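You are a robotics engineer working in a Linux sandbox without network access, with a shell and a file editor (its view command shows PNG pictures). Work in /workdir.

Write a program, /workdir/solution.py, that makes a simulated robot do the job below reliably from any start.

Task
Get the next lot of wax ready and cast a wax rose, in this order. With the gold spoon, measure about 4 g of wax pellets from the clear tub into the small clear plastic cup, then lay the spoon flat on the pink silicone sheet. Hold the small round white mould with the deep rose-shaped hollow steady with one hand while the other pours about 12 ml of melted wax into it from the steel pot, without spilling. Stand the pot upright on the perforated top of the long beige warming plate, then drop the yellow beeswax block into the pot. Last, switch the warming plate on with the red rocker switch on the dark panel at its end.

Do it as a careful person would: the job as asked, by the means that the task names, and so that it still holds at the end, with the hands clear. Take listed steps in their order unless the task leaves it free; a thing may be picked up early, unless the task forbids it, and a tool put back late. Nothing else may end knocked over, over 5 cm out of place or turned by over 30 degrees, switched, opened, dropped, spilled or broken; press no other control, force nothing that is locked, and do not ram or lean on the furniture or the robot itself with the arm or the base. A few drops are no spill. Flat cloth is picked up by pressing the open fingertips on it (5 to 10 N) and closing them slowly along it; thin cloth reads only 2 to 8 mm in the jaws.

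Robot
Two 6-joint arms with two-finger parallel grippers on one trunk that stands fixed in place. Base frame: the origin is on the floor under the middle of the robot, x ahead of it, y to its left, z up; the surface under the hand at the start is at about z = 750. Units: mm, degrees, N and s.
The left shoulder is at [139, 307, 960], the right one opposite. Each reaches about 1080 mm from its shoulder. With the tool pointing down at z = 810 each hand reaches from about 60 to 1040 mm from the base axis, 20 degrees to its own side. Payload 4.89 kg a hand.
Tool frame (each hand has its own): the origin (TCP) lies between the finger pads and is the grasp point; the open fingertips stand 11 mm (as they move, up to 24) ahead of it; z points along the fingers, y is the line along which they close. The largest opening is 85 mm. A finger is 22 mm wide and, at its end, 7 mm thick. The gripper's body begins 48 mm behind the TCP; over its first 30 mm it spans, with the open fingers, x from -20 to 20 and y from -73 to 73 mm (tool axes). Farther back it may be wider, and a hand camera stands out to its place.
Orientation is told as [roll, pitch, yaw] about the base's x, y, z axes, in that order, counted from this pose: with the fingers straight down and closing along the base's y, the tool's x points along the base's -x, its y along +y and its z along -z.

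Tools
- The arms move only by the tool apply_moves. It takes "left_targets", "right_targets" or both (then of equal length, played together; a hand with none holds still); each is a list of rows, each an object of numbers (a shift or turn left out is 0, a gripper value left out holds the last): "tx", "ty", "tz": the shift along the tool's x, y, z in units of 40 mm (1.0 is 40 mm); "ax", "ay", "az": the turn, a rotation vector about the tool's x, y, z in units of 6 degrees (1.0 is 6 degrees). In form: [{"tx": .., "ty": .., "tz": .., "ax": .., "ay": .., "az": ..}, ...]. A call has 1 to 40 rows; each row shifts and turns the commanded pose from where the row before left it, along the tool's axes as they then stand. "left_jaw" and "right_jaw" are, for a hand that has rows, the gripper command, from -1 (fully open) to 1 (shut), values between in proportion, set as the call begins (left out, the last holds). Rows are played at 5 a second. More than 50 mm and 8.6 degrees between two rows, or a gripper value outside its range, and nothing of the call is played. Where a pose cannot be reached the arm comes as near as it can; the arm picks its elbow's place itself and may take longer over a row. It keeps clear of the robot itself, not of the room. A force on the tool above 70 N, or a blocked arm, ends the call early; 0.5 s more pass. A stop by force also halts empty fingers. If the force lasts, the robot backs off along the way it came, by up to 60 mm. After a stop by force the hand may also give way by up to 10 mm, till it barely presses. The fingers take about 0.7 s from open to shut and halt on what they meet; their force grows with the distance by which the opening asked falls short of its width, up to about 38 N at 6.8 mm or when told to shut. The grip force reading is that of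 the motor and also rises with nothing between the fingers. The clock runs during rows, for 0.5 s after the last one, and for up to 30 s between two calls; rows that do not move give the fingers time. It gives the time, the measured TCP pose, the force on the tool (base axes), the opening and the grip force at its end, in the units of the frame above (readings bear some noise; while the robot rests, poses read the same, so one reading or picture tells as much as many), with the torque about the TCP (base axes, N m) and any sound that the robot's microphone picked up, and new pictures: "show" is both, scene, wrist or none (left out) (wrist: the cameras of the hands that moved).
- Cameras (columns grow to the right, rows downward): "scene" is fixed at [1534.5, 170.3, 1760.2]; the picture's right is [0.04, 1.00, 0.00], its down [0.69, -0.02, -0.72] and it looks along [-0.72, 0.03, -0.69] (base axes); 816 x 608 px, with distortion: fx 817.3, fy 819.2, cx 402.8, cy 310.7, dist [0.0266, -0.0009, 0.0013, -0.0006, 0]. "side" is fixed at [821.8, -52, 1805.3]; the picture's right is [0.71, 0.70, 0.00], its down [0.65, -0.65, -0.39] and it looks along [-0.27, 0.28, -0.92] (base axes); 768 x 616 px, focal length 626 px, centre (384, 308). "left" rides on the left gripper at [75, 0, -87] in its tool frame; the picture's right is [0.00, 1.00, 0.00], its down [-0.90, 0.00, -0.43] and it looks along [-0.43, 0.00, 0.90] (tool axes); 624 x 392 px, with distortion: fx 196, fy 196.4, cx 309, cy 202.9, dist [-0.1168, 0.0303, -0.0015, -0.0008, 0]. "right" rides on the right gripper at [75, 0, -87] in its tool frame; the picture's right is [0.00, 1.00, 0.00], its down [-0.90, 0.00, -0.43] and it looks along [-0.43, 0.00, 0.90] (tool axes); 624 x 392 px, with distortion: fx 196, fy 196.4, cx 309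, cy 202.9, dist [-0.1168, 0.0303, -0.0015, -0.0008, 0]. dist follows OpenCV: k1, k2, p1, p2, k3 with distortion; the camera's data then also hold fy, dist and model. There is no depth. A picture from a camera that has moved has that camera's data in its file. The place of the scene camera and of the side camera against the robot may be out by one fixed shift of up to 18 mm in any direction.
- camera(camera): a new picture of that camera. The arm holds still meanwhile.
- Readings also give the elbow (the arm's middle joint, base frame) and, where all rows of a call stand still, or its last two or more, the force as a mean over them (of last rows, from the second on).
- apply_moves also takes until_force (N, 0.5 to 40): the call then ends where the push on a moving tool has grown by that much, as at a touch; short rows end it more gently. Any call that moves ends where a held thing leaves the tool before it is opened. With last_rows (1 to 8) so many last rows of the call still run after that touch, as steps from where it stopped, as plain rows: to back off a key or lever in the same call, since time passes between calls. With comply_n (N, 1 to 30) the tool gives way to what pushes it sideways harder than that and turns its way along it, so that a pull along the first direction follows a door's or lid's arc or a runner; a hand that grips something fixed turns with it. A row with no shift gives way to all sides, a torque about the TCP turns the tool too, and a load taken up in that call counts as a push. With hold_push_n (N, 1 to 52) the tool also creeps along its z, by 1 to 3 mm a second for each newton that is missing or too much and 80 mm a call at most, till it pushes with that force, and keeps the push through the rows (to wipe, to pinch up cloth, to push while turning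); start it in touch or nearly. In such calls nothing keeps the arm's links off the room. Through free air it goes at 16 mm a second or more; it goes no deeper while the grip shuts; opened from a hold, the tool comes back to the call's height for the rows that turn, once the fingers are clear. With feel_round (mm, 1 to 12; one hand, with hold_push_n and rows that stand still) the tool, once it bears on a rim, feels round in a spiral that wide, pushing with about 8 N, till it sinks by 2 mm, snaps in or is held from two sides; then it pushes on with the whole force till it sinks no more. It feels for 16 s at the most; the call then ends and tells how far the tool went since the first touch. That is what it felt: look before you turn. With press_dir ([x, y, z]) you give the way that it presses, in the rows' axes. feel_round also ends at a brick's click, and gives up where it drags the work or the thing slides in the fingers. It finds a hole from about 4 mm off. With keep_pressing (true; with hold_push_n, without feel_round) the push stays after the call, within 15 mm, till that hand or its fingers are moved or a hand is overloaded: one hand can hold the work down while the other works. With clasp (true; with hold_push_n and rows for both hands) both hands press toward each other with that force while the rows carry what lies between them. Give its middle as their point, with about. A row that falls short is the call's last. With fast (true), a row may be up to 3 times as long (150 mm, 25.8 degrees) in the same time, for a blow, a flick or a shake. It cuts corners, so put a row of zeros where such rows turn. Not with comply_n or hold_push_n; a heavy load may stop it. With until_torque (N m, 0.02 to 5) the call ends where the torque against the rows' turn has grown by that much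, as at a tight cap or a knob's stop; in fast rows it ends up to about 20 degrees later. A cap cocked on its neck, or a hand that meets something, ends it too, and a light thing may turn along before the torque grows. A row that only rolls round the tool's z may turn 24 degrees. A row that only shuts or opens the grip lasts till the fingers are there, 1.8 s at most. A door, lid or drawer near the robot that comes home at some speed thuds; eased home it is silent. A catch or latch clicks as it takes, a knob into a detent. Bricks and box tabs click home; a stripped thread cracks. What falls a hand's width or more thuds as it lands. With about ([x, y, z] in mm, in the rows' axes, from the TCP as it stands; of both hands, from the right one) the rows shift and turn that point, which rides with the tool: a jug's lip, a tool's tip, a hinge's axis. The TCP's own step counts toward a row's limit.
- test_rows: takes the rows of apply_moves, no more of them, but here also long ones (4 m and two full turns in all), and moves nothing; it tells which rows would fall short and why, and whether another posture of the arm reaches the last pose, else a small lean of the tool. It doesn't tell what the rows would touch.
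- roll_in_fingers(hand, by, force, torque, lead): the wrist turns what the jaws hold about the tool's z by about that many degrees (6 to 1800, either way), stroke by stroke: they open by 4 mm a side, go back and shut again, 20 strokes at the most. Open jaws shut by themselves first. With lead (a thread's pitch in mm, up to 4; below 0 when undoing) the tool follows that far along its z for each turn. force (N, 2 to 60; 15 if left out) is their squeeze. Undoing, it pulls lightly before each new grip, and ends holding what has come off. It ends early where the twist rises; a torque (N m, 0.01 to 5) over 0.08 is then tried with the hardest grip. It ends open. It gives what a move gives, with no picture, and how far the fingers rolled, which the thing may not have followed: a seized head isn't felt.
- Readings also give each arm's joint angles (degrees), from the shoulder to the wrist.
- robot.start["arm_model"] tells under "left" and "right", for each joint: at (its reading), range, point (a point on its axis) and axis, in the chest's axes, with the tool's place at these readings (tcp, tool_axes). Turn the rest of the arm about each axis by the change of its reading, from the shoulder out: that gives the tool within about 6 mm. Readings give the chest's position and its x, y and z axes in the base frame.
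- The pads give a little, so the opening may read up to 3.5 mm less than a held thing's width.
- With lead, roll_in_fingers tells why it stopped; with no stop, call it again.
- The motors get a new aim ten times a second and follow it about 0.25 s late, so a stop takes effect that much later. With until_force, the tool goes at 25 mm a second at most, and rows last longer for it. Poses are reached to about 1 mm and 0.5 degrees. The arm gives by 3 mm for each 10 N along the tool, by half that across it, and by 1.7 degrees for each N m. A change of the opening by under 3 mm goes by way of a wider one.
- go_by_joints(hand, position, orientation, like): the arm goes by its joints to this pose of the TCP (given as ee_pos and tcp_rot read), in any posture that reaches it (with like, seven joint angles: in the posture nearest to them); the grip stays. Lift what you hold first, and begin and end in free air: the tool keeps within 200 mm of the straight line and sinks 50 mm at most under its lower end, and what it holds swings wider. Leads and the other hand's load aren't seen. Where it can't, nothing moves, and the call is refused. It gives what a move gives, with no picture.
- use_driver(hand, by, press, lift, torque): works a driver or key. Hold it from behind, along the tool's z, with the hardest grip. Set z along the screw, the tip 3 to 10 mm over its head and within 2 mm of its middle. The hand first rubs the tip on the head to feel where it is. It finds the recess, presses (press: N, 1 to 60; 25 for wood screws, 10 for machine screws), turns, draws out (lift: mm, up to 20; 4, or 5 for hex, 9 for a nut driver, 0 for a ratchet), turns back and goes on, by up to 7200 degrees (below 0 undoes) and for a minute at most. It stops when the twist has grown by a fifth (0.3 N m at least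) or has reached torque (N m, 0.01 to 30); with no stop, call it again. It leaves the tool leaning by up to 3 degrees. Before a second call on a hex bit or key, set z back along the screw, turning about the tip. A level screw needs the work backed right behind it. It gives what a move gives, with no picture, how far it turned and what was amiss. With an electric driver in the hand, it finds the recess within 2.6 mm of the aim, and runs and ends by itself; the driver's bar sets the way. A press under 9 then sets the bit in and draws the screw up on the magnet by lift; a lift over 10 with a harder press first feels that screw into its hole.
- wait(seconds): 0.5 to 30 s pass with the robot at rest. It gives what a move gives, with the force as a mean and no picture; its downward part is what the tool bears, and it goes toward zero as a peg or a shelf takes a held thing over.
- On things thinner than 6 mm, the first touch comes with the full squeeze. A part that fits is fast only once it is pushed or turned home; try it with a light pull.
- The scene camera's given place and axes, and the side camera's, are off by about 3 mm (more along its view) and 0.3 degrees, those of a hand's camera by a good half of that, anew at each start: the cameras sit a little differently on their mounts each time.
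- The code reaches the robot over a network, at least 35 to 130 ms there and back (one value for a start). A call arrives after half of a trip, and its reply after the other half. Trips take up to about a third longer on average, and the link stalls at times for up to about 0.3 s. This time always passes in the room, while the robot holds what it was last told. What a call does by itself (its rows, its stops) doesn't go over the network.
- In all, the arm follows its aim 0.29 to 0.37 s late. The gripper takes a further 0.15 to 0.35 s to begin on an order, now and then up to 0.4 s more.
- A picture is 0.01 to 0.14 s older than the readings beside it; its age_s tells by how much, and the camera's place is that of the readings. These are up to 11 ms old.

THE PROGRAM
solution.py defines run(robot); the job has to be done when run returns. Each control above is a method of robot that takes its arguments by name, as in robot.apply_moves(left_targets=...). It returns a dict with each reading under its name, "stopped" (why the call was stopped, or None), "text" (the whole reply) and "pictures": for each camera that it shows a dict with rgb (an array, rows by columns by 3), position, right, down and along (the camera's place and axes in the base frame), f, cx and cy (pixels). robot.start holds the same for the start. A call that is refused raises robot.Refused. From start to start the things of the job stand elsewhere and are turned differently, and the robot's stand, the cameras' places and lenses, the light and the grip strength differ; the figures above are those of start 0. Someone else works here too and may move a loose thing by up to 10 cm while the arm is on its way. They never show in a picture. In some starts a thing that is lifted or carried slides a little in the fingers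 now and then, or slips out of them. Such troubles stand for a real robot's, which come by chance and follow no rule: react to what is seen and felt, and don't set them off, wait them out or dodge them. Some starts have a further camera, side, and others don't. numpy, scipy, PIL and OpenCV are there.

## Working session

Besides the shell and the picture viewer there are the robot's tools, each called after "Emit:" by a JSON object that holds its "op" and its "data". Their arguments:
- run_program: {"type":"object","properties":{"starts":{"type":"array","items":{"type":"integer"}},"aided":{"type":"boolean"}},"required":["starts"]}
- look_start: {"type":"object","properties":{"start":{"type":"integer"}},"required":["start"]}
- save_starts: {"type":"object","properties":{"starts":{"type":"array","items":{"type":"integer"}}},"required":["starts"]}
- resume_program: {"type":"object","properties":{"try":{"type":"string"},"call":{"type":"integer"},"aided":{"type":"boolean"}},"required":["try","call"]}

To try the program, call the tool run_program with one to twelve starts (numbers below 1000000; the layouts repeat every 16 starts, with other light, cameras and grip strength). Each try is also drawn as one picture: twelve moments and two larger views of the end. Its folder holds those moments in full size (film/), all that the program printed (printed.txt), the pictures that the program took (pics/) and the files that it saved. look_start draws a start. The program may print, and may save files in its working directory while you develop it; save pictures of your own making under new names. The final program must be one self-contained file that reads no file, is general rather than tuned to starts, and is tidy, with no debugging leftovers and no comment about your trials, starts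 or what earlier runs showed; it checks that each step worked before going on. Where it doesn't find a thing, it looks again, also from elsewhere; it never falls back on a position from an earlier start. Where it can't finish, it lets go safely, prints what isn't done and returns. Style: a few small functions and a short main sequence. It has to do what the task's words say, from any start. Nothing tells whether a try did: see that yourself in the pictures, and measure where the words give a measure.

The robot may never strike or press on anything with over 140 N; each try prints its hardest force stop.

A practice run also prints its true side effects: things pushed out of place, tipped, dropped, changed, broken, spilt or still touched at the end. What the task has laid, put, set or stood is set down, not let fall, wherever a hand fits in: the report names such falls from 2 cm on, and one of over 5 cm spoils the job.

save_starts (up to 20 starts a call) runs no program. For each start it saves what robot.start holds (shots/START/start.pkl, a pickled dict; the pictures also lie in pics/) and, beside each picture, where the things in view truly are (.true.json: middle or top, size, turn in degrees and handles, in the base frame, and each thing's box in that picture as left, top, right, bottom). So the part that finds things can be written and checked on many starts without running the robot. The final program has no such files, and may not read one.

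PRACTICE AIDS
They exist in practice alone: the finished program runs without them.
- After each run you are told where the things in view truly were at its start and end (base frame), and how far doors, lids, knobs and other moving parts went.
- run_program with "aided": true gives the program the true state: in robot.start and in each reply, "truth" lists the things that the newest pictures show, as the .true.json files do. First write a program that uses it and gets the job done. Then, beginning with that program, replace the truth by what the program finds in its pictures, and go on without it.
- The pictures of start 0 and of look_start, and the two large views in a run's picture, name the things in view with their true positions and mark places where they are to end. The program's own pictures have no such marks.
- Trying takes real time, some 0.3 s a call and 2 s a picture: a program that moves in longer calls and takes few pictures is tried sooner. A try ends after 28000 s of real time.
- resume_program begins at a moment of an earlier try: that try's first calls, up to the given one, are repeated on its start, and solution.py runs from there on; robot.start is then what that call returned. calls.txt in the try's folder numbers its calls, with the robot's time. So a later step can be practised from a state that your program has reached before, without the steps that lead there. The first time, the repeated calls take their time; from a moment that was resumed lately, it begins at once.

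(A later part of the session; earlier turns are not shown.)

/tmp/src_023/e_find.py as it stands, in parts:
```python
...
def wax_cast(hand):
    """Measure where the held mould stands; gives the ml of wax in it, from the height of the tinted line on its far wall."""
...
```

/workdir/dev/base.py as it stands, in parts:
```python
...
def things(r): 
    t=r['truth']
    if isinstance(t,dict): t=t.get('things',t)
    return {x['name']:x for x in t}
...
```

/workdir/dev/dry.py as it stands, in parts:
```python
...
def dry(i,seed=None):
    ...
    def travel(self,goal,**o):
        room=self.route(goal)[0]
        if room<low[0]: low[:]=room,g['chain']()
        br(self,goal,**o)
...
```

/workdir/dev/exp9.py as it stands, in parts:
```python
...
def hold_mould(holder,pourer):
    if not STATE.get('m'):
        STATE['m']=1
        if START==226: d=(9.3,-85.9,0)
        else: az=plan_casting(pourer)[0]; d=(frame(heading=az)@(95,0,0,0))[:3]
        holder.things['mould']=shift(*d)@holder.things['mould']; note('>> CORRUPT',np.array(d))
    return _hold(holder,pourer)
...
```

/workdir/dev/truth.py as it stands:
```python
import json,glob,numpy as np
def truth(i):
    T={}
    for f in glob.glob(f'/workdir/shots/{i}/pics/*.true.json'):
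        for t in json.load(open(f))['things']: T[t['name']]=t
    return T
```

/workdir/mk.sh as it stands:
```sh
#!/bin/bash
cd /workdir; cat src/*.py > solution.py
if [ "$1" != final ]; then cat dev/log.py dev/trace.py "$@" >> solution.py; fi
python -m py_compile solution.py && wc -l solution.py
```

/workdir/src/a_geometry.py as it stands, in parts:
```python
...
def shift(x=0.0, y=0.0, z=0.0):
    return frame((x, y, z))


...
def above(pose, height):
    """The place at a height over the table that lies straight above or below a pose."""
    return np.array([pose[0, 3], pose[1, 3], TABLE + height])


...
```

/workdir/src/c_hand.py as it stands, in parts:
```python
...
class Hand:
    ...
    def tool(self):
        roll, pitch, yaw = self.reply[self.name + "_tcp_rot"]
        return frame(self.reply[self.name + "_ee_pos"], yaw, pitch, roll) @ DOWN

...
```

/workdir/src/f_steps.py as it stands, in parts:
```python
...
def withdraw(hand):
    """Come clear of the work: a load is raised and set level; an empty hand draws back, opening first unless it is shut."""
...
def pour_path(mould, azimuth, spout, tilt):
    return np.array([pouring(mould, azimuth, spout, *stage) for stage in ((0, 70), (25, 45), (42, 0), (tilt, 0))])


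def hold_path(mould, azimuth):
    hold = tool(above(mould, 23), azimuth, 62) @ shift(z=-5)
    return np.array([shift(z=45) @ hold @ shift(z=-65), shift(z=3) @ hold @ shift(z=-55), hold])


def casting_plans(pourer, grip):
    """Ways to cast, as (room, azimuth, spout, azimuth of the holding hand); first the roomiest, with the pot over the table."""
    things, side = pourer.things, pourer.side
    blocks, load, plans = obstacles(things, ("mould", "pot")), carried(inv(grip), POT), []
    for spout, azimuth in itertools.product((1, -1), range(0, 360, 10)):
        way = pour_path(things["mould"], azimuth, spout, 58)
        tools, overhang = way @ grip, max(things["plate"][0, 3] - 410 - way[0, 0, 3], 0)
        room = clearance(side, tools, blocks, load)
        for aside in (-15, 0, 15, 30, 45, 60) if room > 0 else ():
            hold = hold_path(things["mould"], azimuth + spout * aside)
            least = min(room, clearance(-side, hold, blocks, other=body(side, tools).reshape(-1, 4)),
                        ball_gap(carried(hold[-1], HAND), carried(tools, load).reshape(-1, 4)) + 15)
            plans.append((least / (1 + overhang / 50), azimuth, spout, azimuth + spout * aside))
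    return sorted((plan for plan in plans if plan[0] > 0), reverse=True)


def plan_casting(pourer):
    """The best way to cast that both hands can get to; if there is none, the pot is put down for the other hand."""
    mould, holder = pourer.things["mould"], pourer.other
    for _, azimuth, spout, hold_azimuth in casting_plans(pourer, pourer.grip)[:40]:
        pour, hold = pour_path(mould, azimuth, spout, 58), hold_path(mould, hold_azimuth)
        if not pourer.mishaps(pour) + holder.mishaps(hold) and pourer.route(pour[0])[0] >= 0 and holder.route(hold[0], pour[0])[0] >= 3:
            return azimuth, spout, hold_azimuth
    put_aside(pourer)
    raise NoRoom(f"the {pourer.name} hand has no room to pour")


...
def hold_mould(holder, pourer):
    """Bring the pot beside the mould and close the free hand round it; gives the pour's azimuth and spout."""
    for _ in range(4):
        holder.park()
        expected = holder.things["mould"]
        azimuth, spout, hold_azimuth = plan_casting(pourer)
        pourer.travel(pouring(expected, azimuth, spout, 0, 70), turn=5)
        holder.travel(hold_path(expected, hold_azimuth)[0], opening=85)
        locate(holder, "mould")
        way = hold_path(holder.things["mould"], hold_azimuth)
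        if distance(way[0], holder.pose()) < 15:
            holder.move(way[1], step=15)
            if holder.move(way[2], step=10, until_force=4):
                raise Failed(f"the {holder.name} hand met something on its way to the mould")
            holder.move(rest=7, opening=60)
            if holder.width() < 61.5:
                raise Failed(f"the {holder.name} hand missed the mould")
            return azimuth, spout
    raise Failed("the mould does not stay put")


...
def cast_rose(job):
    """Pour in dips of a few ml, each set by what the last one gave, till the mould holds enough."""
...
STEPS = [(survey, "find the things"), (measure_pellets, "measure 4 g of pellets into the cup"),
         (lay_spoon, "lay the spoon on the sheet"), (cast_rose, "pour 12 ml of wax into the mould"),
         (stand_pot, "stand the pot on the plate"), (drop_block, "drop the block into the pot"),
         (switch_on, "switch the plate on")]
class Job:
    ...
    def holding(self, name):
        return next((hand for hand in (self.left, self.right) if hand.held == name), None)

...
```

```bash
cd /workdir && cat src/d_sight.py src/e_find.py; cat /tmp/mm2.py; cat dry.sh
```

```text
# ---------------------------------------------------------------- pictures

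def project(picture, points):
    """Pixels of points; those behind the camera fall far outside the picture."""
    axes = np.array([picture["right"], picture["down"], picture["along"]])
    x, y, depth = np.moveaxis((points - picture["position"]) @ axes.T, -1, 0)
    x, y = x / np.maximum(depth, 1), y / np.maximum(depth, 1)
    k1, k2, p1, p2, k3 = picture.get("dist", np.zeros(5))
    r = x * x + y * y
    gain = 1 + r * (k1 + r * (k2 + r * k3))
    u = picture["cx"] + picture["f"] * (x * gain + 2 * p1 * x * y + p2 * (r + 2 * x * x))
    v = picture["cy"] + picture.get("fy", picture["f"]) * (y * gain + p1 * (r + 2 * y * y) + 2 * p2 * x * y)
    return np.where(((depth > 1) & (r < 6))[..., None], np.stack([u, v], -1), -1e4)


def sample(image, pixels):
    pixels = pixels.astype(np.float32)
    return cv2.remap(image, pixels[..., 0], pixels[..., 1], cv2.INTER_LINEAR, borderValue=(np.nan,) * 4)


def blur(image, sigma):
    return cv2.GaussianBlur(image, (0, 0), sigma)


def ramp(value, low, high):
    return np.clip((value - low) / (high - low), 0, 1)


def colours(picture, sigma):
    return np.log(blur(picture["rgb"].astype(np.float32), sigma) + 12)


def brightness(picture):
    return np.log(blur(picture["rgb"].astype(np.float32).mean(2), 0.7) + 12)


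def nearest_edges(image, pixels, normals, reach):
    """Along each normal, the offset and the height of a step in brightness, the outermost clear one first."""
    offsets = np.arange(-reach - 1, reach + 1.01, 0.25)
    values = sample(image, pixels[:, None] + offsets[:, None] * normals[:, None])
    steps, offsets = np.nan_to_num(abs(values[:, 8:] - values[:, :-8])), offsets[4:-4]
    peaks = (steps >= np.roll(steps, 1, 1)) & (steps >= np.roll(steps, -1, 1))
    best = (peaks * np.minimum(steps, 0.1) * (1 + 0.3 * offsets / reach - 0.2 * (offsets / reach) ** 2)).argmax(1)
    return offsets[best], steps[np.arange(len(best)), best]


def fit_outline(picture, image, pose, outline, leeway, reaches=(8, 6, 4, 3, 2, 2)):
    """Move a pose till its outline (a closed line) lies on edges; also the share in view that does.

    The leeway is how far the pose may be out along and about each of its axes."""
    def moved(change):
        return pose @ shift(z=outline[0, 2]) @ frame(change[:3], *change[:2:-1]) @ shift(z=-outline[0, 2])

    def pixels(change):
        return project(picture, apply(moved(change), outline))

    change, stiffness = np.zeros(6), np.diag(1 / np.square(leeway))
    for reach in reaches:
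        now = pixels(change)
        along = np.roll(now, -1, 0) - np.roll(now, 1, 0)
        normals = along[:, ::-1] * (-1, 1) / (norm(along, axis=1, keepdims=True) + 1e-9)
        offsets, steps = nearest_edges(image, now, normals, reach)
        slopes = np.stack([((pixels(change + 0.01 * axis) - now) * normals).sum(1) * 100 for axis in np.eye(6)], 1)
        misses = offsets
        for scale in np.geomspace(reach, max(reach / 6, 0.4), 6):
            weighted = slopes.T * np.clip(steps / 0.06 - 0.5, 0, 1) / (1 + (misses / scale) ** 2) ** 2
            update = np.linalg.solve(weighted @ slopes + stiffness, weighted @ offsets - stiffness @ change)
            misses = offsets - slopes @ update
        change = change + update
    return moved(change), np.sum((abs(misses) < 1) & (steps > 0.06)) / max(np.count_nonzero(steps), len(steps) / 2)


def best_fit(picture, image, starts, outline, leeway):
    return max((fit_outline(picture, image, start, outline, leeway) for start in starts), key=lambda fit: fit[1])


def pot_outline():
    """The outer edge of the pot's rim, with a spout on either side of the handle."""
    off_handle = 90 - abs(np.arange(0, 360, 2) % 180 - 90)
    radius, z = (np.interp(off_handle, (0, 72, 78, 82, 86, 90), values) for values in
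                 ((67.1, 67.4, 68.6, 70.6, 72.9, 73.7), (61.8, 61.6, 61.6, 60.7, 59.8, 59.8)))
    return ring(radius, z, 180)


def spoon_outline():
    angle = np.linspace(0, 2.95, 50)
    x, y = np.r_[15.5 * np.cos(angle), np.linspace(-17, -70, 18)], np.r_[10.5 * np.sin(angle), np.full(18, 1.7)]
    return np.stack([np.r_[x, x[:0:-1]], np.r_[y, -y[:0:-1]], np.zeros(2 * len(x) - 1)], -1)


def hollow_outline():
    """The five petals of the mould's mouth."""
    return ring(22.1 + 4.3 * abs(np.cos(np.radians(7.5 * np.arange(120)))), 36, 120)

# ---------------------------------------------------------------- finding things
# A thing is a few flat shapes, each at its own height and each standing out from its margin in some quality.
# A shape gives the distance to its edge, negative inside.

def qualities(picture):
    """For each pixel, from 0 to 1, how dark, how yellow and so on it is beside the white table."""
    if "qualities" not in picture:
        image = colours(picture, 0.7)
        bench = image[:240].reshape(-1, 3)
        red, green, blue = cv2.split(image - np.median(bench[bench[:, 2] > np.percentile(bench[:, 2], 60)], 0))
        shade = -(red + green + blue) / 3
        detail = shade - blur(shade, 1.5)
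        grey = ramp(shade, 0.15, 0.35) * ramp(shade, 1.3, 1) * ramp(abs(green - blue), 0.3, 0.15)
        yellow = ramp(green - blue, 0.15, 0.55)
        slim = cv2.morphologyEx(np.pad(yellow, 35, "edge"), cv2.MORPH_TOPHAT, np.ones((35, 35)))[35:-35, 35:-35]
        picture["qualities"] = {
            "dark": ramp(shade, 0.1, 0.5), "brown": ramp(shade, 0.1, 0.5) * ramp(red - blue, 0.03, 0.15),
            "yellow": yellow, "slim yellow": slim, "pink": ramp(blue - green, 0.1, 0.25) * ramp(red - green, 0.2, 0.5),
            "red": ramp(red - green, 0.3, 0.6) * ramp(red - blue, 0.3, 0.5), "dots": ramp(detail, 0, 0.04),
            "edge": ramp(np.hypot(*np.gradient(shade)), 0.01, 0.04),
            "grainy": grey * ramp(np.sqrt(cv2.cornerMinEigenVal(detail, 5).clip(0)), 0.002, 0.008)}
    return picture["qualities"]


def disc(radius, lobes=0.0):
    return lambda x, y: np.hypot(x, y) - radius - lobes * np.cos(5 * np.arctan2(y, x))


def box(half_x, half_y):
    return lambda x, y: np.maximum(abs(x) - half_x, abs(y) - half_y)


def border(shape, half_width):
    return lambda x, y: abs(shape(x, y) + 1) - half_width


def spoon_shape(x, y):
    return np.minimum(np.hypot(x / 1.48, y) - 10.5, box(62, np.where(x < -118, 4, 2.2))(x + 75, y))


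def rim_shape(x, y):
    return np.hypot(x, y) - np.maximum(67.2, 74 - 0.35 * abs(x))


def wires_shape(x, y):
    return box(55, 3)(x - 132, abs(y) - np.interp(x, (70, 190), (16, 11)))


def holes_shape(x, y):
    x, y = x + 5 + 0.038 * y, y + 3.5 - 0.038 * x
    return disc(2)(x - 13 * np.clip(np.round(x / 13), -2, 2), y - 13.5 * np.clip(np.round(y / 13.5), -5, 5))


# name: (the least score, how far it extends, its headings, [(shape, height over its frame, quality, margin)])
LOOKS = {"plate": (0.35, 90, range(-12, 13, 3), [(holes_shape, 0, "dots", 14)]),
         "sheet": (0.55, 160, range(-45, 46, 3), [(box(108, 79), 0, "pink", 20)]),
         "tub": (0.28, 70, [0], [(disc(43), 27, "grainy", 25), (border(disc(51), 3), 70, "edge", 5)]),
         "pot": (0.27, 200, range(0, 360, 4), [(rim_shape, 61.5, "brown", 12), (border(rim_shape, 2.5), 61.5, "edge", 5),
                                               (wires_shape, 68, "edge", 10)]),
         "mould": (0.62, 36, range(0, 72, 12), [(disc(24.5, 2), 36, "dark", 6)]),
         "block": (0.62, 38, range(0, 180, 10), [(box(22.5, 15), 16, "yellow", 8)]),
         "spoon": (0.4, 148, range(0, 360, 3), [(spoon_shape, -2, "slim yellow", 8)]),
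         "switch": (0.35, 20, [0], [(box(8, 6), -5, "red", 6)]),
         "cup": (0.52, 30, [0], None)}
LEVELS = {"plate": 109, "sheet": 8, "spoon": 7}


def plan_points(count, scale):
    steps = scale * np.arange(-count, count + 1)
    return np.stack(np.meshgrid(steps, steps, 0), -1)[:, :, 0]


def shape_scores(picture, name, places, scale, headings):
    """How well a thing's shapes stand out, for each heading at each place of a grid."""
    _, extent, _, layers = LOOKS[name]
    inner, outer = int(extent / scale), len(places) // 2
    stencil, points = plan_points(inner, scale), plan_points(inner + outer, scale) + places[outer, outer]
    smoothing = 0.4 * scale * picture["f"] / (picture["position"][2] - places[0, 0, 2])
    scores = np.ones((len(headings), *places.shape[:2]))
    for shape, height, quality, margin in layers:
        plan = np.nan_to_num(sample(blur(qualities(picture)[quality], smoothing), project(picture, points + height * UP)))
        for score, heading in zip(scores, headings):
            edge = shape(*np.moveaxis(apply(frame(heading=-heading), stencil)[..., :2], -1, 0))
            inside, around = ramp(edge, scale / 2, -scale / 2), ramp(edge - margin, scale / 2, -scale / 2)
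            kernel = inside / inside.sum() - (around - inside) / (around - inside).sum()
            score *= cv2.matchTemplate(plan, kernel.astype(np.float32), cv2.TM_CCORR).clip(0) ** (1 / len(layers))
    return scores


def cup_scores(picture, places):
    """The clear cup shows only as glints or a slight, sharp step in brightness round its rim, with plain table outside."""
    light = brightness(picture)
    matt = cv2.morphologyEx(light, cv2.MORPH_OPEN, np.ones((3, 3)))
    image = np.dstack([blur(matt, 0.5), blur(cv2.dilate(light - matt, np.ones((3, 3))), 0.8)])
    step, votes = (picture["position"][2] - TABLE - 45) / 110, []
    for outward in ring(1, 0, 32):
        wall, inside, rim, outside, beyond = (sample(image, project(picture, places + radius * outward + 45 * UP)).T
                                              for radius in (20, 27 - step, 26.7, 27 + step, 27 + 3 * step))
        uneven, clear = abs(beyond[0] - outside[0]), (abs(outside[0] - inside[0]) < 0.15) & (abs(outside[0] - wall[0] - 0.08) < 0.16)
        votes.append(clear * np.maximum(ramp(outside[0] - inside[0] - 2 * uneven, 0, 0.015),
                                        ramp(rim[1] - 1.5 * beyond[1] - uneven / 2, 0.003, 0.012)))
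    return np.nan_to_num(votes).mean(0).T[None]


def match(picture, name, centre, half, scale, headings, allowed=lambda places: 1):
    places = plan_points(int(half / scale), scale) + centre
    scores = cup_scores(picture, places) if name == "cup" else shape_scores(picture, name, places, scale, headings)
    scores *= allowed(places)
    turn, row, column = np.unravel_index(scores.argmax(), scores.shape)
    return scores.max(), frame(places[row, column], headings[turn])


def refine(picture, name, pose, half=8):
    turns = np.unique(np.linspace(-1, 1, 9) * np.ptp(LOOKS[name][2][:2]))
    return match(picture, name, pose[:3, 3], half, (picture["position"][2] - pose[2, 3]) / 300, heading_of(pose) + turns)


def find(name, pictures, things):
    """The pose of a thing in the picture that shows it best, or None. Loose things lie this side of the plate."""
    def allowed(places):
        free = (places[..., 0] > 270) & (places[..., 1] < 680)
        if name not in ("plate", "sheet"):
            free &= places[..., 0] < things["plate"][0, 3] - 75
        for other in {"pot", "tub", "mould", "block", "spoon"} & set(things) - {name}:
            free &= norm(places - things[other][:3, 3], axis=-1) > BULK[other][0][4]
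        return free

    least, extent, headings, _ = LOOKS[name]
    found = []
    for picture in pictures:
        centre = np.array([*picture["position"][:2], TABLE + LEVELS.get(name, 0)])
        height = picture["position"][2] - centre[2]
        _, pose = match(picture, name, centre, 0.8 * height, max(height / 170, extent / 50), headings, allowed)
        found.append(refine(picture, name, pose, 15 if name == "plate" else 8))
    score, pose = max(found, key=lambda fit: fit[0])
    return pose if score > least else None


def find_near(name, picture, pose):
    score, pose = refine(picture, name, match(picture, name, pose[:3, 3], 30, 1.5, LOOKS[name][2])[1])
    return pose if score > LOOKS[name][0] else None


def find_rim(picture, pose):
    """The exact pose of the pot where it stands upright near a pose, or None."""
    starts = [pose @ shift(x, y) for x in (-14, 0, 14) for y in (-14, 0, 14)]
    fit, share = best_fit(picture, brightness(picture), starts, pot_outline(), [4, 4, 2, 0.01, 0.01, 2])
    return level(fit, pose[2, 3] - TABLE) if share > 0.5 else None


def find_close(name, picture, things):
    """The pose of a thing in a picture from close by, or None. What lies off the table is sought near its last place."""
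    raised = name in things and things[name][2, 3] > TABLE + LEVELS.get(name, 0) + 4
    pose = things[name] if raised else find(name, [picture], things)
    if name == "pot" and pose is not None:
        return find_rim(picture, pose)
    return find_near(name, picture, pose) if raised else pose


# ---------------------------------------------------------------- measuring

PELLET = 0.04  # grams


def spoonful(hand):
    """Measure how the level spoon sits in the fingers; gives the grams of pellets, from how much gold they hide."""
    picture, nominal = hand.look(), hand.tool() @ inv(LOADS["spoon"][0])
    gold, expected = ramp(colours(picture, 0.6) @ np.float32([1, 0, -1]), 0.3, 1.3), hand.tool() @ inv(hand.grip)
    for slides in ([(0, 0, 0)], itertools.product((-10, 0, 10), (-8, 0, 8), (-24, -12, 0, 12))):
        bowl, share = best_fit(picture, gold / 2, [expected @ shift(*slide) for slide in slides], spoon_outline(), [3, 2, 2, 0.1, 0.1, 0.1])
        if share > 0.3:
            break
    else:
        raise Failed("the spoon's bowl is not seen")
    if share > 0.65:
        x, y, z = (inv(nominal) @ bowl)[:3, 3]
        hand.grip = inv(frame((x, y, z), *np.degrees(np.arctan2((y, -z), 103 + x)))) @ LOADS["spoon"][0]
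    inside = np.array([ring(radius, 0) * (15, 10, 1) for radius in np.sqrt(np.linspace(0.02, 0.98, 25))])
    hidden = np.mean(sample(gold, project(picture, apply(bowl, inside))) < 0.15)
    return PELLET * np.interp(hidden, (0.05, 0.06, 0.35, 0.62, 0.88, 1), (0, 1, 9, 23, 33, 37))


def wax_cast(hand):
    """Measure where the held mould stands; gives the ml of wax in it, from the height of the tinted line on its far wall."""
    picture = hand.look()
    _, mould = match(picture, "mould", hand.things["mould"][:3, 3], 9, 0.5, range(0, 72, 4))
    mould, share = fit_outline(picture, brightness(picture), mould, hollow_outline(), [3, 3, 4, 0.01, 0.01, 5], (5, 4, 3, 2, 2))
    if share < 0.6:
        raise Failed("the mould's hollow is not seen")
    hand.things["mould"] = level(mould, 0)
    camera, heights = apply(inv(mould), np.array([picture["position"]]))[0] * (1, 1, 0), np.arange(12, 34, 0.25)
    far = ring(1, 0, 60) @ camera < 0.3 * norm(camera)
    tint = colours(picture, 0.8) @ np.float32([-0.7, 1, -0.3])
    rings = [sample(tint, project(picture, apply(mould, np.array([ring(21 + out, z, 60)[far] for z in heights])))).mean(1)
             for out in (-1.8, -0.9, 0.9, 1.8)]
    line = np.dot((0.5, 0.5, -0.5, -0.5), rings)
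    return np.interp(heights[line.argmax()], (13, 15.3, 21.4, 30), (1, 2.6, 8, 19)) if line.max() > 0.007 else 0


def pot_in_hand(hand):
    """The tool's pose in the frame of the held pot, from its rim; as it was if that is dim, None if it is not seen."""
    picture = hand.look()
    seat, pivot = hand.tool() @ inv(POT_SEAT), shift(70, 0, 61)
    slid = [seat @ pivot @ frame((-0.4 * sag, aside, -sag), 0, -droop, roll) @ inv(pivot) for sag in (0, 6, 14, 24)
            for droop in (0, 7, 14) for aside, roll in ((0, 0), (-5, 0), (5, 0), (0, -8), (0, 8))]
    fit, share = best_fit(picture, brightness(picture), [hand.tool() @ inv(hand.grip), *slid], pot_outline(), [3, 2, 3, 3, 3, 2])
    return inv(fit) @ hand.tool() if share > 0.72 else hand.grip if share > 0.5 else None


def rim_gap(grip, other):
    """How far the pot's rim lies apart in two grips."""
    if grip is None:
        return np.inf
    return norm(apply(inv(grip), pot_outline()) - apply(inv(other), pot_outline()), axis=1).max()
import sys; sys.path.insert(0,'/workdir')
from dev.S import *
def best(x,y,px,side,asides,lean):
    things=dict(plate=frame((px,247,859)),mould=frame((x,y,750))); blocks=obstacles(things,("mould","pot")); grip=POT_SEAT; load=carried(inv(grip),POT); out=[]; pr=[]
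    def hp(az):
        hold=tool(above(things['mould'],23),az,lean)@shift(z=-5); return np.array([shift(z=45) @ hold @ shift(z=-65), shift(z=3) @ hold @ shift(z=-55), hold])
    hr={az:clearance(-side,hp(az),blocks) for az in range(0,360,5)}
    for spout,az in itertools.product((1,-1),range(0,360,10)):
        tools=pour_path(things['mould'],az,spout,58)@grip; room=clearance(side,tools,blocks,load)
        if room>0:
            pr.append(spout*(az or 360)); B=body(side,tools).reshape(-1,4)
            for a in asides:
                if hr[(az+spout*a)%360]>0:
                    hold=hp(az+spout*a)
                    out.append((round(min(room,clearance(-side,hold,blocks,other=B),ball_gap(carried(hold[-1],HAND),carried(tools,load).reshape(-1,4))+15)),az,spout,a))
    return max(out,default=None),pr,[a for a in hr if hr[a]>0 and a%10==0]
for x,y,px in((335,-328,777),(345,-360,777),(310,-270,777),(660,-315,777),(660,-225,777),(615,-270,727)):
    for side in(-1,1):
        b=best(x,y,px,side,(-15,0,15,30,45,60),62); print(x,y,px,side,b)
        print('      wide',best(x,y,px,side,range(-45,91,15),62)[0],'lean50',best(x,y,px,side,range(-45,91,15),50)[0])
(L="range(0,16,2)" timeout 560 python dev/dry.py "$@" > /tmp/d1 2>&1 &  L="range(1,16,2)" timeout 560 python dev/dry.py "$@" > /tmp/d2 2>&1; wait; cat /tmp/d1 /tmp/d2 | uniq | cut -c1-150)
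```

```bash
cd /workdir && cat dev/log.py dev/trace.py dev/exp9.py; echo ------; cat dev/dry.py
```

```text
# ======== development wrapper
import os, sys, pickle, traceback, time
LOG = []; SHOTS = []
def note(*a):
    line = ' '.join(str(np.round(x, 2).tolist()) if isinstance(x, (np.ndarray, float, np.floating)) else str(x) for x in a)
    open('log.txt', 'a').write(line + '\n')
def chain():
    f = sys._getframe(2); names = []
    while f and f.f_code.co_name != 'run':
        if f.f_code.co_name not in ('move', 'wrapped', '<genexpr>', '<listcomp>', 'real_run'): names.append(f.f_code.co_name)
        f = f.f_back
    return '/'.join(names[::-1])
class Proxy:
    def __init__(s, r): s.r = r; s.start = r.start; s.Refused = r.Refused; s.n = 0; s.truth = {}; s.job = None
    def __getattr__(s, name):
        def call(**kw):
            r = getattr(s.r, name)(**kw); s.n += 1; tag = chain()
            h = 'left' if 'left_targets' in kw or kw.get('camera') == 'left' else 'right'
            extra = [l for l in r['text'].split('\n') if not l.startswith(('time_s', 'left', 'right', 'chest', 'truth'))]
            note(s.n, r['time_s'], tag, h[0], len(kw.get(h + '_targets', ())), r[h + '_ee_pos'], r[h + '_tcp_rot'], 'F', r[h + '_wrist_force'], 'w', r[h + '_gripper_width'], r[h + '_grip_force'], str(extra)[:260] if extra else '')
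            if r.get('pictures'):
                s.truth = {t['name']: t for t in r.get('truth', [])}
                for c, p in r['pictures'].items():
                    hand = getattr(s.job, c, None)
                    SHOTS.append(dict(n=s.n, tag=tag, cam=c, t=r['time_s'], truth=s.truth, pic={**{k: v for k, v in p.items() if k != 'rgb'}, 'png': cv2.imencode('.png', p['rgb'])[1]},
                        reply={k: v for k, v in r.items() if k.startswith(('left_', 'right_'))}, things=dict(s.job.left.things), held=hand and hand.held, grip=hand and hand.grip, extra=dict(EXTRA)))
            return r
        return call
EXTRA = {}
real_run, real_job = run, Job
def Job(robot):
    robot.job = real_job(robot); return robot.job
def run(robot):
    global PROXY, START
    PROXY = Proxy(robot); t0 = time.time()
    try: START = int(os.getcwd().split('start')[-1].split('_')[0])
    except ValueError: START = 0
    try: real_run(PROXY)
    except Exception as e:
        note(traceback.format_exc()); print('EXC', repr(e))
    pickle.dump(SHOTS, open('shots.pkl', 'wb'))

NAMES = dict(plate='warming plate top', sheet='pink silicone mould sheet', tub='tub of wax pellets', pot='steel melting pot', mould='white rose mould',
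             block='yellow beeswax block', spoon='gold wax spoon', cup='small weighing cup', switch='red warming plate switch')
def true_pose(name, t):
    if name == 'plate': return frame(t['top'])
    if name == 'switch': return frame(t['handles'][0])
    x, y, z = t['centre']
    if name == 'sheet': return frame((x, y, 758))
    if name == 'pot': return frame((x, y, t['foot_top_z'][0]), t['yaw']) @ shift(-41)
    if name == 'spoon': return frame((x, y, 757), t['yaw'] + 180) @ shift(60)
    return frame((x, y, 750), t['yaw'] if name == 'block' else 0)
def _trace(name, show):
    f = globals()[name]
    def wrapped(*a, **k):
        r = f(*a, **k); note('>>', name, *show(r, *a)); return r
    wrapped.__name__ = name
    globals()[name] = wrapped
def _found(r, name, pic, things):
    if r is None: return [name, 'NONE']
    out = [name, r[:3, 3], round(heading_of(r))]
    if name in things: out += ['moved', float(round(distance(r, things[name])))]
    t = PROXY.truth.get(NAMES[name])
    if t: out += ['err', (r - true_pose(name, t))[:2, 3]]
    return out
_trace('find_close', _found)
_trace('spoonful', lambda r, h: [float(r / PELLET), 'bowl', (LOADS['spoon'][0] @ inv(h.grip))[:3, 3], 'total', float(PROXY.job.grams)])
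_trace('wax_cast', lambda r, h: [float(r), h.things['mould'][:2, 3]])
_trace('pot_in_hand', lambda r, h: ['NONE'] if r is None else ['dim'] if r is h.grip else [float(rim_gap(r,h.grip)), turn_between(inv(POT_SEAT), inv(r))])
_trace('pour_once', lambda r, h, a, s, t: [a, s, float(t)])
_trace('tip_into_cup', lambda r, j: ['grams', float(j.grams)])
_init = Failed.__init__
Failed.__init__ = lambda s, *a: (note('>> FAILED', *a), _init(s, *a))[1]

MODE={226:'mould',228:'mould',229:'mould',230:'block0',231:'block1',232:'block2',233:'spoon1',234:'spoon2',235:'pot'}
STATE={}
_hold,_travel,_run=hold_mould,Hand.travel,real_run
def hold_mould(holder,pourer):
    if not STATE.get('m'):
        STATE['m']=1
        if START==226: d=(9.3,-85.9,0)
        else: az=plan_casting(pourer)[0]; d=(frame(heading=az)@(95,0,0,0))[:3]
        holder.things['mould']=shift(*d)@holder.things['mould']; note('>> CORRUPT',np.array(d))
    return _hold(holder,pourer)
def travel(self,goal,**o):
    m=MODE[START]
    if self.held and m.startswith(self.held) and not STATE.get('s'):
        STATE['s']=1; way=self.route(goal)[1]; n={'0':0,'1':2,'2':3,'t':1}[m[-1]]
        if n: self.move(*way[:n])
        note('>> DROP',self.pose()[:3,3])
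        k=self.name; self.robot.apply_moves(**{k+'_targets':[{'tx':0.}]*4,k+'_jaw':1-2*(self.width()+(32 if m=='pot' else 8))/85})
        self.move(rest=6,opening=0)
    _travel(self,goal,**o)
Hand.travel=travel
def one_scoop(job):
    take_spoon(job.left); print('took',scoop(job.left,4)); tip_into_cup(job)
def real_run(robot):
    m=MODE[START]; print(m)
    STEPS[1:]=[(cast_rose,'cast')] if m=='mould' else [(one_scoop,'scoop'),(lay_spoon,'lay')] if m[0]=='s' else [(stand_pot,'stand'),(drop_block,'drop')]
    _run(robot)
------
"""kinematic dry run of solution.py with true places"""
import sys,os,pickle,copy,numpy as np; sys.path.insert(0,'/workdir/dev')
from truth import truth
src=open('/workdir/solution.py').read()
DROOP=float(os.environ.get('DROOP',-5.5))
def dry(i,seed=None):
    os.makedirs(f'/tmp/dry/start{i}',exist_ok=True); os.chdir(f'/tmp/dry/start{i}')
    if os.path.exists('log.txt'): os.remove('log.txt')
    g={}; exec(src,g); frame,DOWN,shift=g['frame'],g['DOWN'],g['shift']; Rotation=g['Rotation']
    T=copy.deepcopy(truth(i)); T['red warming plate switch']=dict(name='red warming plate switch',handles=[np.array(T['warming plate top']['top'])+[60,169,-73]])
    if seed is not None:
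        rng=np.random.default_rng(seed*100+i); L=['tub of wax pellets','steel melting pot','white rose mould','yellow beeswax block','gold wax spoon','small weighing cup']
        def discs(n):
            t=T[n]; d=np.array([np.cos(np.radians(t['yaw'])),np.sin(np.radians(t['yaw']))]); c=np.array(t['centre'][:2])
            return {'steel melting pot':[(c-41*d,74),(c+90*d,30),(c+130*d,25),(c-130*d,25)],'gold wax spoon':[(c+k*d,15) for k in(-60,-30,0,30,60)]}.get(n,[(c,t['size'][0]/2)])
        for n in rng.permutation(L)[:2]:
            old=dict(T[n])
            for k in range(200):
                a=rng.uniform(0,6.3); T[n]['centre']=list(np.array(old['centre'])+rng.uniform(50,100)*np.array([np.cos(a),np.sin(a),0])); T[n]['yaw']=old['yaw']+rng.uniform(-25,25)
                if all(300<c[0]-r and c[0]+r<(T['warming plate top']['top'][0]-85) and c[1]+r<640 for c,r in discs(n)) and all(np.linalg.norm(c-d)>r+s+20 for m in L if m!=n for c,r in discs(n) for d,s in discs(m)): break
            else: T[n]=old
    st=pickle.load(open(f'/workdir/shots/{i}/start.pkl','rb'))
    class R:
        class Refused(Exception): pass
        start=st; t=0; w={'left':85,'right':85}; spare=99
        P={h:frame(st[h+'_ee_pos'])@DOWN for h in('left','right')}
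        def apply_moves(s,**kw):
            h='left' if 'left_targets' in kw else 'right'; c=g['chain'].__call__() if 0 else ''; f=sys._getframe()
            while f: c+=f.f_code.co_name+' '+str(f.f_locals.get('name','') if f.f_code.co_name=='pick_up' else ''); f=f.f_back
            rows=kw[h+'_targets']; assert 0<len(rows)<=40; Ps=[s.P[h]]; stop=None
            if kw.get('until_force') in (2.5,8): rows=rows[:len(rows)//2]; stop='as much as was asked'
            for r in rows:
                t=np.array([r.get(k,0) for k in('tx','ty','tz')])*40; a=np.array([r.get(k,0) for k in('ax','ay','az')])*6
                assert np.linalg.norm(t)<50 and np.linalg.norm(a)<8.6
                M=np.eye(4); M[:3,3]=t; M[:3,:3]=Rotation.from_rotvec(a,degrees=True).as_matrix(); Ps.append(Ps[-1]@M)
            s.P[h]=Ps[-1]; s.t+=.6+.2*len(rows); s.spare=min(s.spare,g['posture'](1 if h=='left' else -1,np.array(Ps))[0])
            if h+'_jaw' in kw:
                w=(1-kw[h+'_jaw'])*42.5; s.w[h]=max(w,(4.3 if 'spoon' in c else 36 if 'pot' in c else 29) if 'pick_up' in c else 66 if 'hold_mould' in c else 0)
            j=g['PROXY'].job
            if j.holding('pot'):
                p=s.P[j.holding('pot').name]@np.linalg.inv(j.holding('pot').grip); T['steel melting pot'].update(centre=list((p@[41,0,38,1])[:3]),yaw=g['heading_of'](p),foot_top_z=[p[2,3],0])
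            r=dict(stopped=stop,text='click' if kw.get('until_force')==8 else '',time_s=round(s.t,1),truth=list(copy.deepcopy(T).values()))
            for k in s.P: r.update({k+'_ee_pos':s.P[k][:3,3].round(1).tolist(),k+'_tcp_rot':Rotation.from_matrix((s.P[k]@DOWN)[:3,:3]).as_euler('xyz',degrees=True).round(2).tolist(),k+'_gripper_width':s.w[k],k+'_grip_force':0,k+'_wrist_force':[0,0,0],k+'_joint angles':[1]*7})
            if 'show' in kw: r['pictures']={h:dict(st['pictures'][h],rgb=np.zeros((4,4,3),np.uint8))}
            return r
    def tpose(name):
        P=g['true_pose'](name,T[g['NAMES'][name]]); return P
    g['find']=lambda name,pics,things: tpose(name)
    g['find_close']=lambda name,pic,things: things[name] if name in things else tpose(name)
    def sag(hand): hand.look(); return g['POT_SEAT']
    g['pot_in_hand']=sag; cnt=[0,0]
    def spoonful(hand):
        hand.look(); f=sys._getframe(1); n=f.f_code.co_name; cnt[0]+=n=='tip_into_cup'
        return min(1.2,4.1-g['PROXY'].job.grams) if n=='scoop' or n=='tip_into_cup' and cnt[0]%2 else 0
    def wax(hand): hand.look(); cnt[1]+=1; return 4.*(cnt[1]-1)
    g['spoonful']=spoonful; g['wax_cast']=wax
    pc=g['plan_casting']; plan=[]
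    def plan_casting(r):
        l=r.other; x=pc(r); m=l.things['mould']; B=g['obstacles'](l.things,('mould',)); tools=g['pour_path'](m,x[0],x[1],57)@r.grip; load=g['carried'](np.linalg.inv(r.grip),g['POT'])
        plan[:]=[r.name,*x,round(g['clearance'](r.side,tools,B,load)),round(g['clearance'](l.side,g['hold_path'](m,x[2]),B,other=g['body'](r.side,tools).reshape(-1,4)))]; return x
    g['plan_casting']=plan_casting
    if os.path.exists('/workdir/dev/dry_patch.py'): exec(open('/workdir/dev/dry_patch.py').read(),g)
    low=[99,'']; br=g['Hand'].travel
    def travel(self,goal,**o):
        room=self.route(goal)[0]
        if room<low[0]: low[:]=room,g['chain']()
        br(self,goal,**o)
    g['Hand'].travel=travel
    import time; t=time.time(); r=R(); g['run'](r); print(i,seed,'t %.0f cpu %.1f spare %.0f room %.0f %s'%(r.t,time.time()-t,r.spare,low[0],low[1][14:40]),plan)
if __name__=='__main__':
    for seed in ([int(a) for a in sys.argv[1:]] or [None]):
        for i in eval(os.environ.get('L','range(16)')): dry(i,seed)
```

```bash
cd /workdir && cp -r src /tmp/src_029 && python - <<'E'
p='src/f_steps.py'; s=open(p).read()
def rep(a,b):
    global s
    assert s.count(a)==1,a
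    s=s.replace(a,b)
rep('''def hold_path(mould, azimuth):
    hold = tool(above(mould, 23), azimuth, 62) @ shift(z=-5)
''','''HOLD_LEANS = {62: 1, 50: 0.1}  # the holding hand's lean, and its worth: the flatter hand has the better view of the wax


def hold_path(mould, azimuth, lean):
    hold = tool(above(mould, 23), azimuth, lean) @ shift(z=-5)
''')
rep('''"""Ways to cast, as (room, azimuth, spout, azimuth of the holding hand); first the roomiest, with the pot over the table."""''',
    '''"""Ways to cast, as (room, azimuth, spout, stance of the holding hand); first the roomiest, with the pot over the table."""''')
rep('''        for aside in (-15, 0, 15, 30, 45, 60) if room > 0 else ():
            hold = hold_path(things["mould"], azimuth + spout * aside)
''','''        for stance in itertools.product(azimuth + spout * np.arange(-15, 61, 15), HOLD_LEANS) if room > 0 else ():
            hold = hold_path(things["mould"], *stance)
''')
rep('''plans.append((least / (1 + overhang / 50), azimuth, spout, azimuth + spout * aside))''',
    '''plans.append((least * HOLD_LEANS[stance[1]] / (1 + overhang / 50), azimuth, spout, stance))''')
rep('''    for _, azimuth, spout, hold_azimuth in casting_plans(pourer, pourer.grip)[:40]:
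        pour, hold = pour_path(mould, azimuth, spout, 58), hold_path(mould, hold_azimuth)''',
'''    for _, azimuth, spout, stance in casting_plans(pourer, pourer.grip)[:60]:
        pour, hold = pour_path(mould, azimuth, spout, 58), hold_path(mould, *stance)''')
rep("            return azimuth, spout, hold_azimuth\n","            return azimuth, spout, stance\n")
rep("azimuth, spout, hold_azimuth = plan_casting(pourer)","azimuth, spout, stance = plan_casting(pourer)")
rep("holder.travel(hold_path(expected, hold_azimuth)[0], opening=85)","holder.travel(hold_path(expected, *stance)[0], opening=85)")
rep('''way = hold_path(holder.things["mould"], hold_azimuth)''','''way = hold_path(holder.things["mould"], *stance)''')
open(p,'w').write(s)
p='dev/dry.py'; s=open(p).read()
rep("g['hold_path'](m,x[2])","g['hold_path'](m,*x[2])")
open(p,'w').write(s)
E
grep -n hold_azimuth src/*.py; ./mk.sh && bash dry.sh
```

```text
1210 solution.py
4.1 g of pellets are in the cup
12.0 ml of wax are in the mould
0 None t 353 cpu 5.5 spare 9 room 30 survey ['right', 40, 1, (np.int64(85), 62), 33, 22]
4.1 g of pellets are in the cup
12.0 ml of wax are in the mould
2 None t 337 cpu 5.6 spare 10 room 22 drop_block/take_block/pick ['left', 350, -1, (np.int64(290), 62), 43, 24]
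4.1 g of pellets are in the cup
12.0 ml of wax are in the mould
4 None t 380 cpu 6.7 spare 12 room 30 survey ['left', 190, 1, (np.int64(250), 62), 25, 24]
4.1 g of pellets are in the cup
12.0 ml of wax are in the mould
6 None t 382 cpu 6.3 spare 10 room 19 stand_pot ['right', 20, 1, (np.int64(65), 62), 63, 21]
4.1 g of pellets are in the cup
12.0 ml of wax are in the mould
8 None t 361 cpu 7.9 spare 6 room 13 stand_pot ['right', 20, 1, (np.int64(65), 62), 67, 23]
4.1 g of pellets are in the cup
12.0 ml of wax are in the mould
10 None t 354 cpu 6.4 spare 13 room 21 stand_pot ['right', 20, 1, (np.int64(65), 62), 29, 20]
4.1 g of pellets are in the cup
12.0 ml of wax are in the mould
12 None t 340 cpu 5.0 spare 16 room 30 survey ['right', 20, 1, (np.int64(65), 62), 41, 23]
4.1 g of pellets are in the cup
12.0 ml of wax are in the mould
14 None t 367 cpu 5.4 spare 8 room 16 stand_pot ['right', 20, 1, (np.int64(80), 62), 32, 5]
4.1 g of pellets are in the cup
12.0 ml of wax are in the mould
1 None t 360 cpu 5.4 spare 11 room 30 survey ['right', 110, -1, (np.int64(65), 62), 16, 9]
4.1 g of pellets are in the cup
12.0 ml of wax are in the mould
3 None t 365 cpu 7.1 spare 13 room 30 switch_on/approach ['left', 190, 1, (np.int64(250), 62), 32, 26]
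4.1 g of pellets are in the cup
12.0 ml of wax are in the mould
5 None t 331 cpu 7.7 spare 16 room 19 stand_pot ['left', 320, -1, (np.int64(275), 62), 32, 23]
4.1 g of pellets are in the cup
12.0 ml of wax are in the mould
7 None t 388 cpu 6.9 spare 7 room 27 stand_pot ['left', 190, 1, (np.int64(250), 62), 29, 14]
4.1 g of pellets are in the cup
12.0 ml of wax are in the mould
9 None t 354 cpu 6.2 spare 7 room 30 switch_on/approach ['left', 190, 1, (np.int64(250), 62), 26, 11]
4.1 g of pellets are in the cup
12.0 ml of wax are in the mould
11 None t 353 cpu 7.6 spare 10 room 28 stand_pot ['left', 190, 1, (np.int64(250), 62), 43, 20]
4.1 g of pellets are in the cup
12.0 ml of wax are in the mould
13 None t 362 cpu 5.6 spare 14 room 30 survey ['right', 0, 1, (np.int64(45), 62), 34, 23]
4.1 g of pellets are in the cup
12.0 ml of wax are in the mould
15 None t 332 cpu 5.4 spare 16 room 30 survey ['right', 0, 1, (np.int64(45), 62), 35, 23]
```

```bash
cd /workdir && cat > dev/exp10.py <<'E'

def cast_twice(job):
    HOLD_LEANS.clear(); HOLD_LEANS[50]=1
    cast_rose(job)
    HOLD_LEANS.clear(); HOLD_LEANS[62]=1
    p=job.holding('pot'); hold_mould(p.other,p); print('re-read at 62:',wax_cast(p.other)); withdraw(p.other)
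STEPS[1:]=[(cast_twice,'cast'),(stand_pot,'stand')]
E
./mk.sh dev/exp10.py
```

```text
1217 solution.py
```

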